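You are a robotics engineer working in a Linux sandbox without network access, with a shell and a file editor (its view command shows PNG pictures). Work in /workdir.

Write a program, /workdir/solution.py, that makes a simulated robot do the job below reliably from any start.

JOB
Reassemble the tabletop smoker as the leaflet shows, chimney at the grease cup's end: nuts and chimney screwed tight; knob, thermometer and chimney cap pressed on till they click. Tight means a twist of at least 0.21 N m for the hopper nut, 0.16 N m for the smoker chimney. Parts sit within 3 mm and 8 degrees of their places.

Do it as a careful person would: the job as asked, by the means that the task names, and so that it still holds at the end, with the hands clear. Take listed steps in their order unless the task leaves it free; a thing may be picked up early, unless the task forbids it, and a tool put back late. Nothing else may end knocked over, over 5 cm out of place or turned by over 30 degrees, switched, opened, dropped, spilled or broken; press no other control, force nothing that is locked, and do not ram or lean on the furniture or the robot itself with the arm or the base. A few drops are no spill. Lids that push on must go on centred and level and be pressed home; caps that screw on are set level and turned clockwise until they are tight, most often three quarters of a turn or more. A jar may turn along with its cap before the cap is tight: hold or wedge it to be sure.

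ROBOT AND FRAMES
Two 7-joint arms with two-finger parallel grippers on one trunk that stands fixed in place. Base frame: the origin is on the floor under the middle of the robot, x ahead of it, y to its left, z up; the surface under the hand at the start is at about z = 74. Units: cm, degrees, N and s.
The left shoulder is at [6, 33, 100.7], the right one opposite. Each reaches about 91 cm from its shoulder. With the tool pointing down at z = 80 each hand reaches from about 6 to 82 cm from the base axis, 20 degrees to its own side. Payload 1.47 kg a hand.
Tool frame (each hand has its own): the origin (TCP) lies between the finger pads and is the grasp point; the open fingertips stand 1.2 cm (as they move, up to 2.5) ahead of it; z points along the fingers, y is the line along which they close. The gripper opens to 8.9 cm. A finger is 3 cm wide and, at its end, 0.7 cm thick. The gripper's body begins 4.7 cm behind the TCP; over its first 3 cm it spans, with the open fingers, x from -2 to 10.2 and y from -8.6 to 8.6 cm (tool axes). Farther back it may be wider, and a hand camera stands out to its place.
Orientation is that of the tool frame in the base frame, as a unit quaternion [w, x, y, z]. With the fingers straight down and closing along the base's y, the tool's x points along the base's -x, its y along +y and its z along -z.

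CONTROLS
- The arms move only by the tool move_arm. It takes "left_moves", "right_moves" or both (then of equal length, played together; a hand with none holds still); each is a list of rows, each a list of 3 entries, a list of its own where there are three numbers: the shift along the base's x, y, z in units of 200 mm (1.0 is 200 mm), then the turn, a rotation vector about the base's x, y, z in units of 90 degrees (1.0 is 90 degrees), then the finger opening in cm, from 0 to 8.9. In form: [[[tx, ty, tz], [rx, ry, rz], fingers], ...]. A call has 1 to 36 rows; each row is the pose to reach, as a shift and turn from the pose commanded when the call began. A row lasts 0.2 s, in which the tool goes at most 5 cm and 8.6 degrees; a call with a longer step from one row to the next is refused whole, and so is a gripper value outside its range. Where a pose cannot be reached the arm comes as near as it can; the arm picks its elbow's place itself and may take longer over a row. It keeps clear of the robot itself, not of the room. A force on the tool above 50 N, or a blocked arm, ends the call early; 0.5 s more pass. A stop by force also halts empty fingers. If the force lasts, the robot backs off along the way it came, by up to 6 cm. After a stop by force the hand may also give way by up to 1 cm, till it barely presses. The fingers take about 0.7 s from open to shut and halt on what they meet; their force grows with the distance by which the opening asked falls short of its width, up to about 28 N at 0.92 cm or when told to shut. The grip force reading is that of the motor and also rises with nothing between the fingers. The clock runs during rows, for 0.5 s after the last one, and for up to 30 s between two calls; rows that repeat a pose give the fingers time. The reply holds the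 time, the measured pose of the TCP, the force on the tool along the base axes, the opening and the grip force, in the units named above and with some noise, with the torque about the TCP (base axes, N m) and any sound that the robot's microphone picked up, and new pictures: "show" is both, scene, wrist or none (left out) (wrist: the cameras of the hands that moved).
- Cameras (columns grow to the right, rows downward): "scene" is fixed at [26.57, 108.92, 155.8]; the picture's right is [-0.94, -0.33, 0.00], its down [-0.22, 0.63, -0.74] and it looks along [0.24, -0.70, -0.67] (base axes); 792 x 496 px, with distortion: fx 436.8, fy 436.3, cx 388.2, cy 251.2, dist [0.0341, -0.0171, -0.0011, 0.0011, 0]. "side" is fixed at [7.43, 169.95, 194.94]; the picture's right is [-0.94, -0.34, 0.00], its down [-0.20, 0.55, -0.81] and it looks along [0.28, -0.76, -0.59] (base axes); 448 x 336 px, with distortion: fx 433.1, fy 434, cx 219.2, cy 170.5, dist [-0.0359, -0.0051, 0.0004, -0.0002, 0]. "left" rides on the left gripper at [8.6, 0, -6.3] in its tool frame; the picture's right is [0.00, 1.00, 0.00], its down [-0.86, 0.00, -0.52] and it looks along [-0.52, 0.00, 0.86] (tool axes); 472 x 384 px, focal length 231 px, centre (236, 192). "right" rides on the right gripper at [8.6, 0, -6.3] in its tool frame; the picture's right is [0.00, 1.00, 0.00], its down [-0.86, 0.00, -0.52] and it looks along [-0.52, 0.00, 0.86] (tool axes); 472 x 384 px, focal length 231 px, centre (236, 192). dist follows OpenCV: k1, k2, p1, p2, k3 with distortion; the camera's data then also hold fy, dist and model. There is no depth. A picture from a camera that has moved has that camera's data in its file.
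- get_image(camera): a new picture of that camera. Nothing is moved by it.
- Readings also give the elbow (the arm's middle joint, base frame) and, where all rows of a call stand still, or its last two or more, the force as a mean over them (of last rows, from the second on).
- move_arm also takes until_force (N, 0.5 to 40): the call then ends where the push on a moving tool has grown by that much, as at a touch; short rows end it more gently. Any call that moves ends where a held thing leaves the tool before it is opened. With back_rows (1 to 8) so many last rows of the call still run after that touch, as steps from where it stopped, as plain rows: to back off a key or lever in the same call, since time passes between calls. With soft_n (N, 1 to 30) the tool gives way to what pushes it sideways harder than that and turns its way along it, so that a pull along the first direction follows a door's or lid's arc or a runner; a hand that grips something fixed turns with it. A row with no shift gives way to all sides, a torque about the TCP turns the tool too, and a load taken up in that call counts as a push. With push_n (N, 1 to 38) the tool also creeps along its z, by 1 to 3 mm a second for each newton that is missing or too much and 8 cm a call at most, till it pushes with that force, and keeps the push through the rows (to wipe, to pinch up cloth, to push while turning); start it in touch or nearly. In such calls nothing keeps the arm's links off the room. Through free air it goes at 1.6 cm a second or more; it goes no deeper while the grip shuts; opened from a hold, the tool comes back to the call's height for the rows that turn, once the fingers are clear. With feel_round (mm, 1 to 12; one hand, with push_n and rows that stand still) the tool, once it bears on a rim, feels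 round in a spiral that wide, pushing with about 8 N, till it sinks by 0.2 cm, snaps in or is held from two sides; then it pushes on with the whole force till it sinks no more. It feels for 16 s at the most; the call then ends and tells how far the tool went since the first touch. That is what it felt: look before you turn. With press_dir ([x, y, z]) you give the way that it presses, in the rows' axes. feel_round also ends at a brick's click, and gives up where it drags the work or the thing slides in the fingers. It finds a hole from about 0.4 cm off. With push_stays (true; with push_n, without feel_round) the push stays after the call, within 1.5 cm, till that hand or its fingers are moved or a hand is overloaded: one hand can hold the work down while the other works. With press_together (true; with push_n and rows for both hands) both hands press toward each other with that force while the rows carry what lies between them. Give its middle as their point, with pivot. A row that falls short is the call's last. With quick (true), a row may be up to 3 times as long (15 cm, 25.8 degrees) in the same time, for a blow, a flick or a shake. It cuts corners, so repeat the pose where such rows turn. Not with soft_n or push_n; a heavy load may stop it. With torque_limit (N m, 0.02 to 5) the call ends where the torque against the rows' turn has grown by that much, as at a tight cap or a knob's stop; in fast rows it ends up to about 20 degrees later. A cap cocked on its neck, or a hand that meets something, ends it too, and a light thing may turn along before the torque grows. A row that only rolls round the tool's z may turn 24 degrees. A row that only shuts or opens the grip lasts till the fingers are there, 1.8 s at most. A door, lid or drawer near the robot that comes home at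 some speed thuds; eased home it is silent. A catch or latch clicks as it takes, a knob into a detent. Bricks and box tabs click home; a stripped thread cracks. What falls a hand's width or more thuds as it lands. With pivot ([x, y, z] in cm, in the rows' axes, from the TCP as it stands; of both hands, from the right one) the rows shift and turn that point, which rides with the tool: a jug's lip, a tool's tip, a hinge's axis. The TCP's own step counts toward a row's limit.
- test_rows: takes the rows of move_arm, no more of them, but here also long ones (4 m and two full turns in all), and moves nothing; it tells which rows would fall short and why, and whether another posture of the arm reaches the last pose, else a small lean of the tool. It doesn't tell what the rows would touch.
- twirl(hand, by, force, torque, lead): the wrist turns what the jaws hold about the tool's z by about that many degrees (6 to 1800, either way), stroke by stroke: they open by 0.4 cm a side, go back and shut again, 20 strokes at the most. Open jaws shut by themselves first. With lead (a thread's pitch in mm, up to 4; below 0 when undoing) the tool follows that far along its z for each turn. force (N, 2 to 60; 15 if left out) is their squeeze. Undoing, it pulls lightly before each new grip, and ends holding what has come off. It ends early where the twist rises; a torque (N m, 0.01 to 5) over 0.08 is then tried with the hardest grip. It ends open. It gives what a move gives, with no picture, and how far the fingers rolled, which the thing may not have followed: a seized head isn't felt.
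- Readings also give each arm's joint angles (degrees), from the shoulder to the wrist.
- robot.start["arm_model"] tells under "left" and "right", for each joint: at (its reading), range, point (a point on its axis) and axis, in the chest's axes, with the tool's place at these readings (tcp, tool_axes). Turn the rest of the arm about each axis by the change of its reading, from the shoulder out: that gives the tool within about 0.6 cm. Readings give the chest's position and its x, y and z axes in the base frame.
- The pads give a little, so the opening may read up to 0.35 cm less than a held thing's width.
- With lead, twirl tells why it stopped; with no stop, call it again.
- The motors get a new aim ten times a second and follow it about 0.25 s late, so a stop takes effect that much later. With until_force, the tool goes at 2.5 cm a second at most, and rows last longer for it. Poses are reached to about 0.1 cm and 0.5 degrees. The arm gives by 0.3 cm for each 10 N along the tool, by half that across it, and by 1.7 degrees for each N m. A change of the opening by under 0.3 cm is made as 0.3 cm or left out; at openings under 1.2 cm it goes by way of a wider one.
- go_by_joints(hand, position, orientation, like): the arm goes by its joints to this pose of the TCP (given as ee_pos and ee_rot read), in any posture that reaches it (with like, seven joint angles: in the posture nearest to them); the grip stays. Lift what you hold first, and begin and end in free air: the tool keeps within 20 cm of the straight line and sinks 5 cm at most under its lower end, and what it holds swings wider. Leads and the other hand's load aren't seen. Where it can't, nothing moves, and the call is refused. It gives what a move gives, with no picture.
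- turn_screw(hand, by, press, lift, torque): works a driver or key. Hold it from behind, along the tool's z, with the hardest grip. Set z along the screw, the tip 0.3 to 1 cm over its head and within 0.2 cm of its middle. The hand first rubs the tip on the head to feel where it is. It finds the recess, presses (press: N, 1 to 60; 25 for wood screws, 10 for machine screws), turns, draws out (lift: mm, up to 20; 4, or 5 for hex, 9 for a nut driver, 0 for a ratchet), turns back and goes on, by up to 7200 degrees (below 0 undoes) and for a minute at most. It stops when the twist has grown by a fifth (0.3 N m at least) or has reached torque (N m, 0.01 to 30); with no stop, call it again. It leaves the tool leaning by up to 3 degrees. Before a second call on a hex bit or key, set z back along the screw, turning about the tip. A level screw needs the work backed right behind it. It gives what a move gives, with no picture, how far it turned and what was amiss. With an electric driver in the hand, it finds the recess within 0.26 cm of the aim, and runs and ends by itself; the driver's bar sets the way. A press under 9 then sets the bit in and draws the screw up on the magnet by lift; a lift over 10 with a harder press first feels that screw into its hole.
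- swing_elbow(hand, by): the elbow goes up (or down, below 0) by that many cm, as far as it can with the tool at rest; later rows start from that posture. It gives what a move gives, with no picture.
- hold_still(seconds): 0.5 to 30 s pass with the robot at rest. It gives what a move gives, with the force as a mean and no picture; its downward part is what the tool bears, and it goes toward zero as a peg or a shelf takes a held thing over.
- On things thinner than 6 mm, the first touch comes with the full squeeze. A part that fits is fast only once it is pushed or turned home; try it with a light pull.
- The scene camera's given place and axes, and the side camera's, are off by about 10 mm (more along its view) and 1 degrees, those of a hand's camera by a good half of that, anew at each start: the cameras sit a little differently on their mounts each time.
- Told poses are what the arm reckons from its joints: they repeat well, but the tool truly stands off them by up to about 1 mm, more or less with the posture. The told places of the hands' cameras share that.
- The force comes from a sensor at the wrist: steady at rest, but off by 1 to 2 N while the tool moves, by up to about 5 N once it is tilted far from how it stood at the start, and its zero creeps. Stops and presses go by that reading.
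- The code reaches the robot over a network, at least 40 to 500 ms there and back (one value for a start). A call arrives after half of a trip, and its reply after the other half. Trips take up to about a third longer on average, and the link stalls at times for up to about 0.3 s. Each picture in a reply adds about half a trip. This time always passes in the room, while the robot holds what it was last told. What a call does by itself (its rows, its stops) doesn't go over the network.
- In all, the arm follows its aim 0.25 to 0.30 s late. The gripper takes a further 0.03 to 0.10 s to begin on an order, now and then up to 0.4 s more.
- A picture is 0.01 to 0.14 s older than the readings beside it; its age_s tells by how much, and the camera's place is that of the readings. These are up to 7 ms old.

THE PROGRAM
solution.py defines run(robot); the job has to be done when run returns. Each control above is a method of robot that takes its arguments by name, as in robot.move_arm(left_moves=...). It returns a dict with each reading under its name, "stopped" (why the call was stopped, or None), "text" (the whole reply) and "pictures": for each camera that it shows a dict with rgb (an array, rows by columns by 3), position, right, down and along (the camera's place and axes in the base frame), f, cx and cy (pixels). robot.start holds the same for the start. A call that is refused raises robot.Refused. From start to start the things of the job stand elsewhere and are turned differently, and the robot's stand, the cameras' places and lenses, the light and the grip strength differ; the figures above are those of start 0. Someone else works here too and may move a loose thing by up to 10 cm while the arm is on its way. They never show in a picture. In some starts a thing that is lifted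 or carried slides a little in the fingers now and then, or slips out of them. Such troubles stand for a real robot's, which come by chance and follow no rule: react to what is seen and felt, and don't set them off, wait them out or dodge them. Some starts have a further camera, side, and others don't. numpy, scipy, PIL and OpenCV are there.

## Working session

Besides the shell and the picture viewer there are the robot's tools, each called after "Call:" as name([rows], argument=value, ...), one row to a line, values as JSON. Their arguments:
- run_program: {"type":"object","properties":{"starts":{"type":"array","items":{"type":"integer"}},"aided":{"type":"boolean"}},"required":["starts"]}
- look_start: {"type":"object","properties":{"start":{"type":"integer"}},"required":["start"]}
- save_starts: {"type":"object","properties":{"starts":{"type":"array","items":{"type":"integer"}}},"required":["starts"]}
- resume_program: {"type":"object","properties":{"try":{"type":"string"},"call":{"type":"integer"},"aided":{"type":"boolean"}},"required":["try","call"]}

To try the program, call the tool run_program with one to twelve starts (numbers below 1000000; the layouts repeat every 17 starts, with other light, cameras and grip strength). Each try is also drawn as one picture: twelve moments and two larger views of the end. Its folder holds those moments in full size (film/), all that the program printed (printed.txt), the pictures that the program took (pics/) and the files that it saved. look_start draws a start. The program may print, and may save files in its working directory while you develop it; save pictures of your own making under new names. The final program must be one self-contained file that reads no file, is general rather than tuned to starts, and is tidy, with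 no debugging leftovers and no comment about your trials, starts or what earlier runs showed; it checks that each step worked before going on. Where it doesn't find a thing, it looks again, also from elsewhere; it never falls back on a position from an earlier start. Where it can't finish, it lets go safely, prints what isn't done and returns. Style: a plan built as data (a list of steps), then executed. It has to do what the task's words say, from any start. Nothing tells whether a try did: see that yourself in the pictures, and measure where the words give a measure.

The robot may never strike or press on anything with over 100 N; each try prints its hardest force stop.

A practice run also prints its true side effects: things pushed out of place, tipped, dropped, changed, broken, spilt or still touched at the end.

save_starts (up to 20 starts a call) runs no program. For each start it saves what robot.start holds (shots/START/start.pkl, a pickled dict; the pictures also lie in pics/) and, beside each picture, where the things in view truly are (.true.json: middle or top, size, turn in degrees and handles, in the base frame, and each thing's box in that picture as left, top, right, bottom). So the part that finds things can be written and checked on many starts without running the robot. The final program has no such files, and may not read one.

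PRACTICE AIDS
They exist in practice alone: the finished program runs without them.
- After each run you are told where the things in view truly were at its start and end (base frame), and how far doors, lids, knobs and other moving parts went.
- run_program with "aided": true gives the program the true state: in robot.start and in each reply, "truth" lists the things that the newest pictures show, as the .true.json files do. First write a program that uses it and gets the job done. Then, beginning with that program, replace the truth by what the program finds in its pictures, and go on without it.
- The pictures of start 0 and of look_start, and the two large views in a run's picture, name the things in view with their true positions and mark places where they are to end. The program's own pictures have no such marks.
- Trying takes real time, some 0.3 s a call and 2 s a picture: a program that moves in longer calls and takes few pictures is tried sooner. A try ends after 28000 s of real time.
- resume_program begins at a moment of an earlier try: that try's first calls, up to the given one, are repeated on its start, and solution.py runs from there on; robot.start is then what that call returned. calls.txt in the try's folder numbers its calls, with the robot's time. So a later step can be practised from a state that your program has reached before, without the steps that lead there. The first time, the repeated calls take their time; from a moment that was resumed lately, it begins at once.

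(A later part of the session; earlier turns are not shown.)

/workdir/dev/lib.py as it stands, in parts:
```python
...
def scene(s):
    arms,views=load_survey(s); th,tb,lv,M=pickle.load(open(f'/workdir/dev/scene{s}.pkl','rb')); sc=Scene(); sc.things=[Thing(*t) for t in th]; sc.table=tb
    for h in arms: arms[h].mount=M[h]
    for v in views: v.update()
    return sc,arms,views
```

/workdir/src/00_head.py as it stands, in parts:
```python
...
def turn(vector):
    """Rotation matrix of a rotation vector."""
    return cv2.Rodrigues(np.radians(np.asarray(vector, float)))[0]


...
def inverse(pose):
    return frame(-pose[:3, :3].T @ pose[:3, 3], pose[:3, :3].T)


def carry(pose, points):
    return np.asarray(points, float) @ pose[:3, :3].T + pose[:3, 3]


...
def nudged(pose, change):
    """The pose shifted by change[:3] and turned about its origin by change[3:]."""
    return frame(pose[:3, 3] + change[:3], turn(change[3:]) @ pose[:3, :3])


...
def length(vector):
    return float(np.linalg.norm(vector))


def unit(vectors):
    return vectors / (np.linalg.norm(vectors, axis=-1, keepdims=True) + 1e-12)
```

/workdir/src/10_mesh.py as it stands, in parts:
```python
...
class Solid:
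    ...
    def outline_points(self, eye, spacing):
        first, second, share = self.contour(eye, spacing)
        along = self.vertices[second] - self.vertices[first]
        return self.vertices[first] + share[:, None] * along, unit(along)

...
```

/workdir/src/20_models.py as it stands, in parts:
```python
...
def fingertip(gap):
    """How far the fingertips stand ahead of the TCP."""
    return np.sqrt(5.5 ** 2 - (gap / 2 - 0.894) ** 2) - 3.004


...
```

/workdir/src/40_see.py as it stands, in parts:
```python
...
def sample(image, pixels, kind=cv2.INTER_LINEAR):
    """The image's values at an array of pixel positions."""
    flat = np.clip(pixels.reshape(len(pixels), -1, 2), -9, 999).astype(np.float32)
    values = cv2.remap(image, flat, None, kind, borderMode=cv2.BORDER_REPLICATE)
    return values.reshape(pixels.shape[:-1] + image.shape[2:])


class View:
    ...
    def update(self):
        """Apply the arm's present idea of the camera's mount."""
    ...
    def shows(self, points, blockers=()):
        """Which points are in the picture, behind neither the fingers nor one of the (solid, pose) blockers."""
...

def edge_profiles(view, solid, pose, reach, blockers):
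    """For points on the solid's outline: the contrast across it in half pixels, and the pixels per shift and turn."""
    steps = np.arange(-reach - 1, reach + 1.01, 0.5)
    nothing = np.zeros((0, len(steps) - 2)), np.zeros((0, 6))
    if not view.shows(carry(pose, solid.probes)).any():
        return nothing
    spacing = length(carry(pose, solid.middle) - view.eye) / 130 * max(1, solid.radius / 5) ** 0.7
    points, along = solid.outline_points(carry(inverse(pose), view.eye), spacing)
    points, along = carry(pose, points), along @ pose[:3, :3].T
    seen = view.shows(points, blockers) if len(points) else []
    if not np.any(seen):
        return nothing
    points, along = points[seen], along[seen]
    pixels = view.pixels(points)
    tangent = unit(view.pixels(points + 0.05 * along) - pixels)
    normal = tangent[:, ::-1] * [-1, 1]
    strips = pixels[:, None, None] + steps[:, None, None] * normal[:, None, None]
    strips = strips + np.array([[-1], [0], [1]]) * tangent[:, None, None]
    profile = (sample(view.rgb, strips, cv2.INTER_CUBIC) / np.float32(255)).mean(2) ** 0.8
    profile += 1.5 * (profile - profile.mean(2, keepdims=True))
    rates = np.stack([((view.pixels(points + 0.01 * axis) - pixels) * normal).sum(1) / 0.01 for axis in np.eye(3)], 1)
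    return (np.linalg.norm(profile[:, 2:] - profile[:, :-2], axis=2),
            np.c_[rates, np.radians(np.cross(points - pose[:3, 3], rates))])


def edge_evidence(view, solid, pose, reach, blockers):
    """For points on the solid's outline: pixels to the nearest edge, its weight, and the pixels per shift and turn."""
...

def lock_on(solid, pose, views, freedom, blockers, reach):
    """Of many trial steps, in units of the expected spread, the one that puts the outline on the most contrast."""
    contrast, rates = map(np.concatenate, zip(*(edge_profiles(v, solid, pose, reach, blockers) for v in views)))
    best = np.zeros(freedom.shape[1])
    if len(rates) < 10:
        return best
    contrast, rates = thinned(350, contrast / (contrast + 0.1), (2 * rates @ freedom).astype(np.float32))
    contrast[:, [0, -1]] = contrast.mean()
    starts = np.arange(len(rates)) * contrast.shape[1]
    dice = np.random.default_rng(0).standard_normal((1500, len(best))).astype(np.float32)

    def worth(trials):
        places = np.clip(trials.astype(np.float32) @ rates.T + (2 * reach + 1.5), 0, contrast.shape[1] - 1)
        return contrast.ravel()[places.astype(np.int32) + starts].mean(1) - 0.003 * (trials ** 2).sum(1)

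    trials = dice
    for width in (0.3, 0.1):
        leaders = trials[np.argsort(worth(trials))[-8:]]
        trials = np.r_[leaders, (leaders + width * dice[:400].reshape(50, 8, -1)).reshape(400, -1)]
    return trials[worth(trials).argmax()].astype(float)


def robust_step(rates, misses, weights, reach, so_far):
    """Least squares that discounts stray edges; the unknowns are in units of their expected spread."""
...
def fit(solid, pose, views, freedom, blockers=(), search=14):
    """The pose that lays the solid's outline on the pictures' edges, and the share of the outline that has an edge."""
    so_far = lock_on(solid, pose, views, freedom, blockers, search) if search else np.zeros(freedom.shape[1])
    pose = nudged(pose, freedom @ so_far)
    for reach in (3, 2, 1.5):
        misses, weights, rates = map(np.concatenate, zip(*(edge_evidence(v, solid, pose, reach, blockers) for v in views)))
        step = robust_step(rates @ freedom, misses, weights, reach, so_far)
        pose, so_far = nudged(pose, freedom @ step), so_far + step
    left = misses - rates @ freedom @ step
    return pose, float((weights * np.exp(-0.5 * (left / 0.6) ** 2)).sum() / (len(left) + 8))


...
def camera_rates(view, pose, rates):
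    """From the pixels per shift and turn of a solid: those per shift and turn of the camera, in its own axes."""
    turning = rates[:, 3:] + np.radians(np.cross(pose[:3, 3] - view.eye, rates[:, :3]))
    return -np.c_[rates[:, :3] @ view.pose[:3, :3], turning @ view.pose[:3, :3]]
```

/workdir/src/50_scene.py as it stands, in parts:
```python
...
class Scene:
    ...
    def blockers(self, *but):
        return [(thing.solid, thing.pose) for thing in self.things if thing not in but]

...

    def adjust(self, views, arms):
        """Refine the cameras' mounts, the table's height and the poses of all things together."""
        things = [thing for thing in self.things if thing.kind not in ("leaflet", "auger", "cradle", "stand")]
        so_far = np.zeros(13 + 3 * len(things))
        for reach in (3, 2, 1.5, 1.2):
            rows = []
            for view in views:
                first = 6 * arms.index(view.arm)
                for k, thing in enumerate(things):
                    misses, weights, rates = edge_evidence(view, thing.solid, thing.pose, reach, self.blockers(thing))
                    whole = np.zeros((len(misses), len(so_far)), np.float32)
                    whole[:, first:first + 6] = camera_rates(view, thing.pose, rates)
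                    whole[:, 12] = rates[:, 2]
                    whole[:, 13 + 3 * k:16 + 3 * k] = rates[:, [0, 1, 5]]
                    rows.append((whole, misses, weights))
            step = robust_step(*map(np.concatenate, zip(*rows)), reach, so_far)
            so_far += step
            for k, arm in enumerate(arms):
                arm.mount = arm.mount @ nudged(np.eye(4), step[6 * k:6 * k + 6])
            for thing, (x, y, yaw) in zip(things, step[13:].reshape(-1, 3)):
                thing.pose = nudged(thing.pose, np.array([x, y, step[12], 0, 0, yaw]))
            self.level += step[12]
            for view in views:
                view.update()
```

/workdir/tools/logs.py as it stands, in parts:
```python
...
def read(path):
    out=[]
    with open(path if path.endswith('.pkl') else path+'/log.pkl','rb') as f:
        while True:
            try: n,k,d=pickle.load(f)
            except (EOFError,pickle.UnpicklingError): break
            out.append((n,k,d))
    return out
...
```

View /workdir/v/a.png

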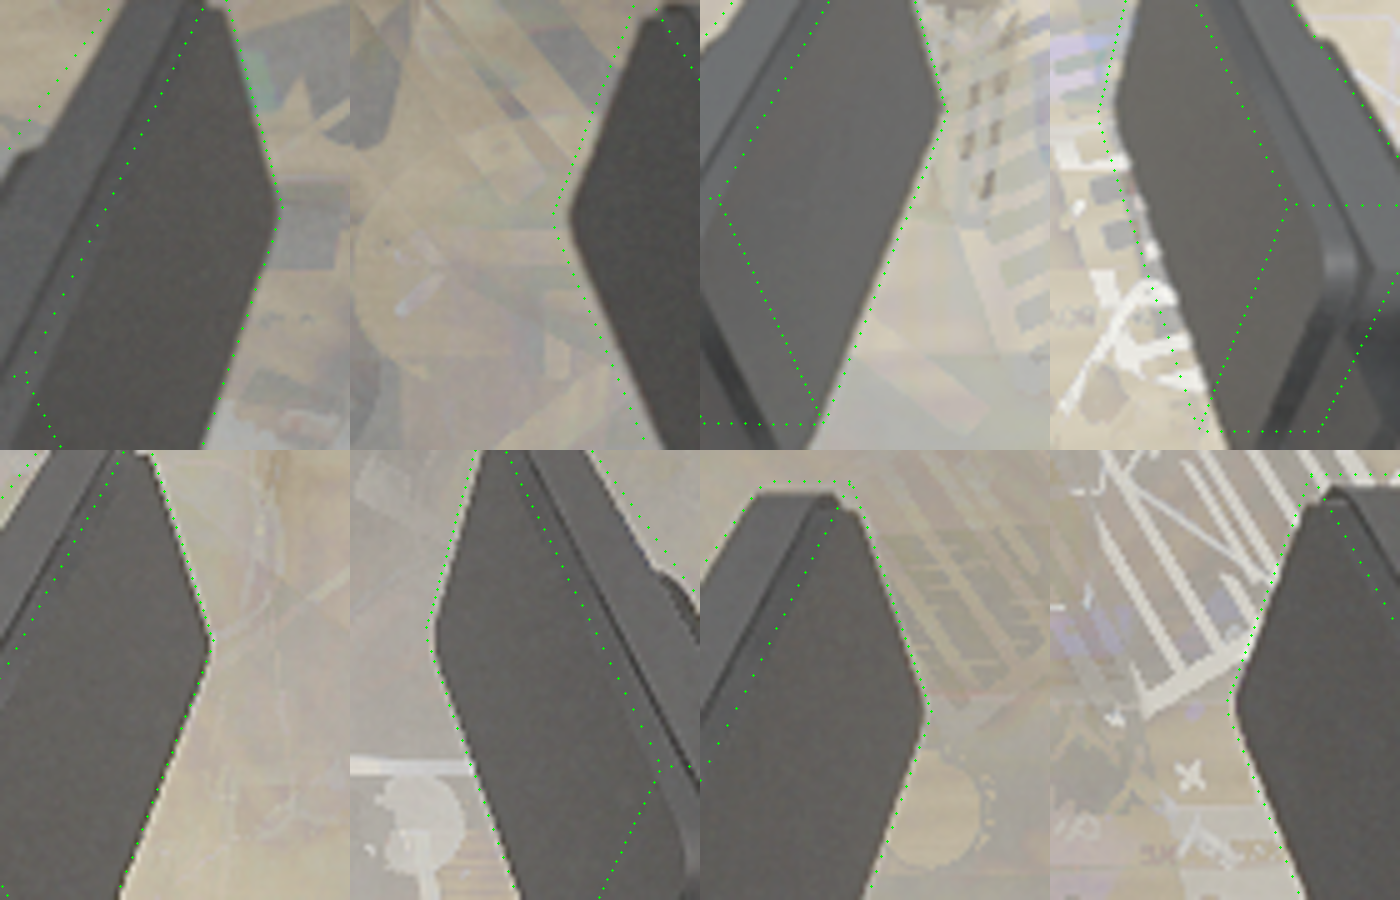

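```bash
cd /workdir && python - <<'E'
import re
s=open('src/40_see.py').read()
old=s[s.index('def edge_profiles'):s.index('def lock_on')]
new='''def outline_in(view, solid, pose, blockers):
    """The points of a solid's outline that a picture shows, and the outline's direction there."""
    if view.shows(carry(pose, solid.probes)).any():
        spacing = length(carry(pose, solid.middle) - view.eye) / 130 * max(1, solid.radius / 5) ** 0.7
        points, along = solid.outline_points(carry(inverse(pose), view.eye), spacing)
        if len(points):
            seen = view.shows(carry(pose, points), blockers)
            return carry(pose, points[seen]), along[seen] @ pose[:3, :3].T
    return np.zeros((0, 3)), np.zeros((0, 3))


def pad_edges(view):
    """Points on the edges of the finger pads that stand out against the table, and the edges' direction."""
    corner = np.array([-1.5, view.gap / 2, fingertip(view.gap) - 0.05])
    along = np.repeat([[1, 0, 0], [0, 0, -1]], 12, 0)
    points = corner + along * np.tile(np.linspace(0.4, 2.6, 12), 2)[:, None]
    return carry(view.tool, np.r_[points, points * [1, -1, 1]]), np.r_[along, along] @ view.tool[:3, :3].T


def edge_profiles(view, points, along, origin, reach):
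    """For points on an outline: the contrast across it in half pixels, and the pixels per shift and turn."""
    steps = np.arange(-reach - 1, reach + 1.01, 0.5)
    if not len(points):
        return np.zeros((0, len(steps) - 2)), np.zeros((0, 6))
    pixels = view.pixels(points)
    tangent = unit(view.pixels(points + 0.05 * along) - pixels)
    normal = tangent[:, ::-1] * [-1, 1]
    strips = pixels[:, None, None] + steps[:, None, None] * normal[:, None, None]
    strips = strips + np.array([[-1], [0], [1]]) * tangent[:, None, None]
    profile = (sample(view.rgb, strips, cv2.INTER_CUBIC) / np.float32(255)).mean(2) ** 0.8
    profile += 1.5 * (profile - profile.mean(2, keepdims=True))
    rates = np.stack([((view.pixels(points + 0.01 * axis) - pixels) * normal).sum(1) / 0.01 for axis in np.eye(3)], 1)
    return (np.linalg.norm(profile[:, 2:] - profile[:, :-2], axis=2),
            np.c_[rates, np.radians(np.cross(points - origin, rates))])


def solid_profiles(views, solid, pose, reach, blockers):
    each = [edge_profiles(view, *outline_in(view, solid, pose, blockers), pose[:3, 3], reach) for view in views]
    return tuple(map(np.concatenate, zip(*each)))


def nearest_edges(contrast, rates):
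    """For each profile: the pixels to the likeliest edge and its weight; the rates pass through."""
    before, middle, after = contrast[:, :-2], contrast[:, 1:-1], contrast[:, 2:]
    reach = (middle.shape[1] + 1) / 4
    steps = np.arange(middle.shape[1]) / 2 - reach + 0.5
    appeal = np.sqrt(middle) * (middle >= after) * (middle > before) * np.exp(-0.5 * (steps / (0.6 * reach)) ** 2)
    best = np.arange(len(rates)), appeal.argmax(1)
    before, middle, after = before[best], middle[best], after[best]
    misses = steps[best[1]] + 0.25 * (before - after) / np.minimum(before - 2 * middle + after, -1e-6)
    weights = (appeal[best] > 0) * middle ** 2 / (middle ** 2 + 0.05 ** 2)
    return misses * (weights > 0), weights, rates


'''
s=s.replace(old,new)
s=s.replace("map(np.concatenate, zip(*(edge_profiles(v, solid, pose, reach, blockers) for v in views)))","solid_profiles(views, solid, pose, reach, blockers)")
s=s.replace("map(np.concatenate, zip(*(edge_evidence(v, solid, pose, reach, blockers) for v in views)))","nearest_edges(*solid_profiles(views, solid, pose, reach, blockers))")
open('src/40_see.py','w').write(s)
s=open('src/50_scene.py').read()
old=s[s.index('    def adjust'):]
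new='''    def adjust(self, views, arms):
        """Refine the cameras' mounts and the poses of all things together."""
        things = [thing for thing in self.things if thing.kind not in ("leaflet", "auger", "cradle", "stand")]
        so_far = np.zeros(13 + 3 * len(things))
        for reach in (4, 3, 2, 1.5, 1.2):
            rows = []
            for view, (k, thing) in itertools.product(views, enumerate(things + [None])):
                if thing:
                    pose, found = thing.pose, solid_profiles([view], thing.solid, thing.pose, reach, self.blockers(thing))
                else:
                    pose, found = view.tool, edge_profiles(view, *pad_edges(view), view.tool[:3, 3], reach)
                misses, weights, rates = nearest_edges(*found)
                whole, first = np.zeros((len(misses), len(so_far)), np.float32), 6 * arms.index(view.arm)
                whole[:, first:first + 6] = camera_rates(view, pose, rates)
                if thing:
                    whole[:, [13 + 3 * k, 14 + 3 * k, 12, 15 + 3 * k]] = rates[:, [0, 1, 2, 5]]
                rows.append((whole, misses, weights))
            step = robust_step(*map(np.concatenate, zip(*rows)), reach, so_far)
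            so_far += step
            for k, arm in enumerate(arms):
                arm.mount = arm.mount @ nudged(np.eye(4), step[6 * k:6 * k + 6])
            for thing, (x, y, yaw) in zip(things, step[13:].reshape(-1, 3)):
                thing.pose = nudged(thing.pose, np.array([x, y, step[12], 0, 0, yaw]))
            self.level += step[12]
            for view in views:
                view.update()
'''
open('src/50_scene.py','w').write(s.replace(old,new))
E
cat > dev/fing.py <<'E'
from dev.lib import *
import sys
R=[]
for s in range(1,17):
    sc,arms,views=scene(s)
    for a in arms.values():
        vs=[v for v in views if v.arm is a]; tot=np.zeros(4)
        A=[];b=[];w=[]
        for v in vs:
            P,al=pad_edges(v); m,ww,r=nearest_edges(*edge_profiles(v,P,al,v.tool[:3,3],5)); rt=r[:,:3]@v.tool[:3,:3]
            A.append(np.c_[rt,rt[:,1]*np.repeat([1,-1],24)]); b.append(m); w.append(ww)
        A,b,w=map(np.concatenate,(A,b,w)); st=robust_step(A[:,:3],b,w,1.5,np.zeros(3)); R.append(st)
R=np.array(R); print(R.round(2).T); print(R.mean(0),R.std(0))
E
python -m dev.fing
```

```text
[[ 0.14  0.16  0.04  0.06 -0.02  0.13  0.02  0.06  0.01  0.06  0.15  0.05
  -0.    0.03  0.05  0.06 -0.01  0.05  0.01  0.02  0.04  0.03 -0.    0.05
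  -0.06 -0.04  0.05 -0.01 -0.01  0.07  0.03  0.12]
 [ 0.    0.1  -0.03  0.03  0.12 -0.05 -0.04 -0.01 -0.04  0.02 -0.03  0.04
   0.    0.01 -0.01  0.02 -0.03 -0.01  0.05  0.01  0.03  0.06  0.05 -0.08
  -0.02 -0.05 -0.01 -0.    0.04  0.07 -0.    0.04]
 [-0.07 -0.05  0.01 -0.01 -0.03  0.06 -0.   -0.01 -0.02 -0.01 -0.17 -0.15
  -0.05 -0.01 -0.1  -0.06 -0.14 -0.01 -0.07 -0.07 -0.08 -0.05 -0.06  0.
  -0.02  0.06 -0.06  0.01 -0.15 -0.09 -0.02 -0.04]]
[ 0.04193293  0.00914131 -0.04545389] [0.05241724 0.04429569 0.05516571]
```

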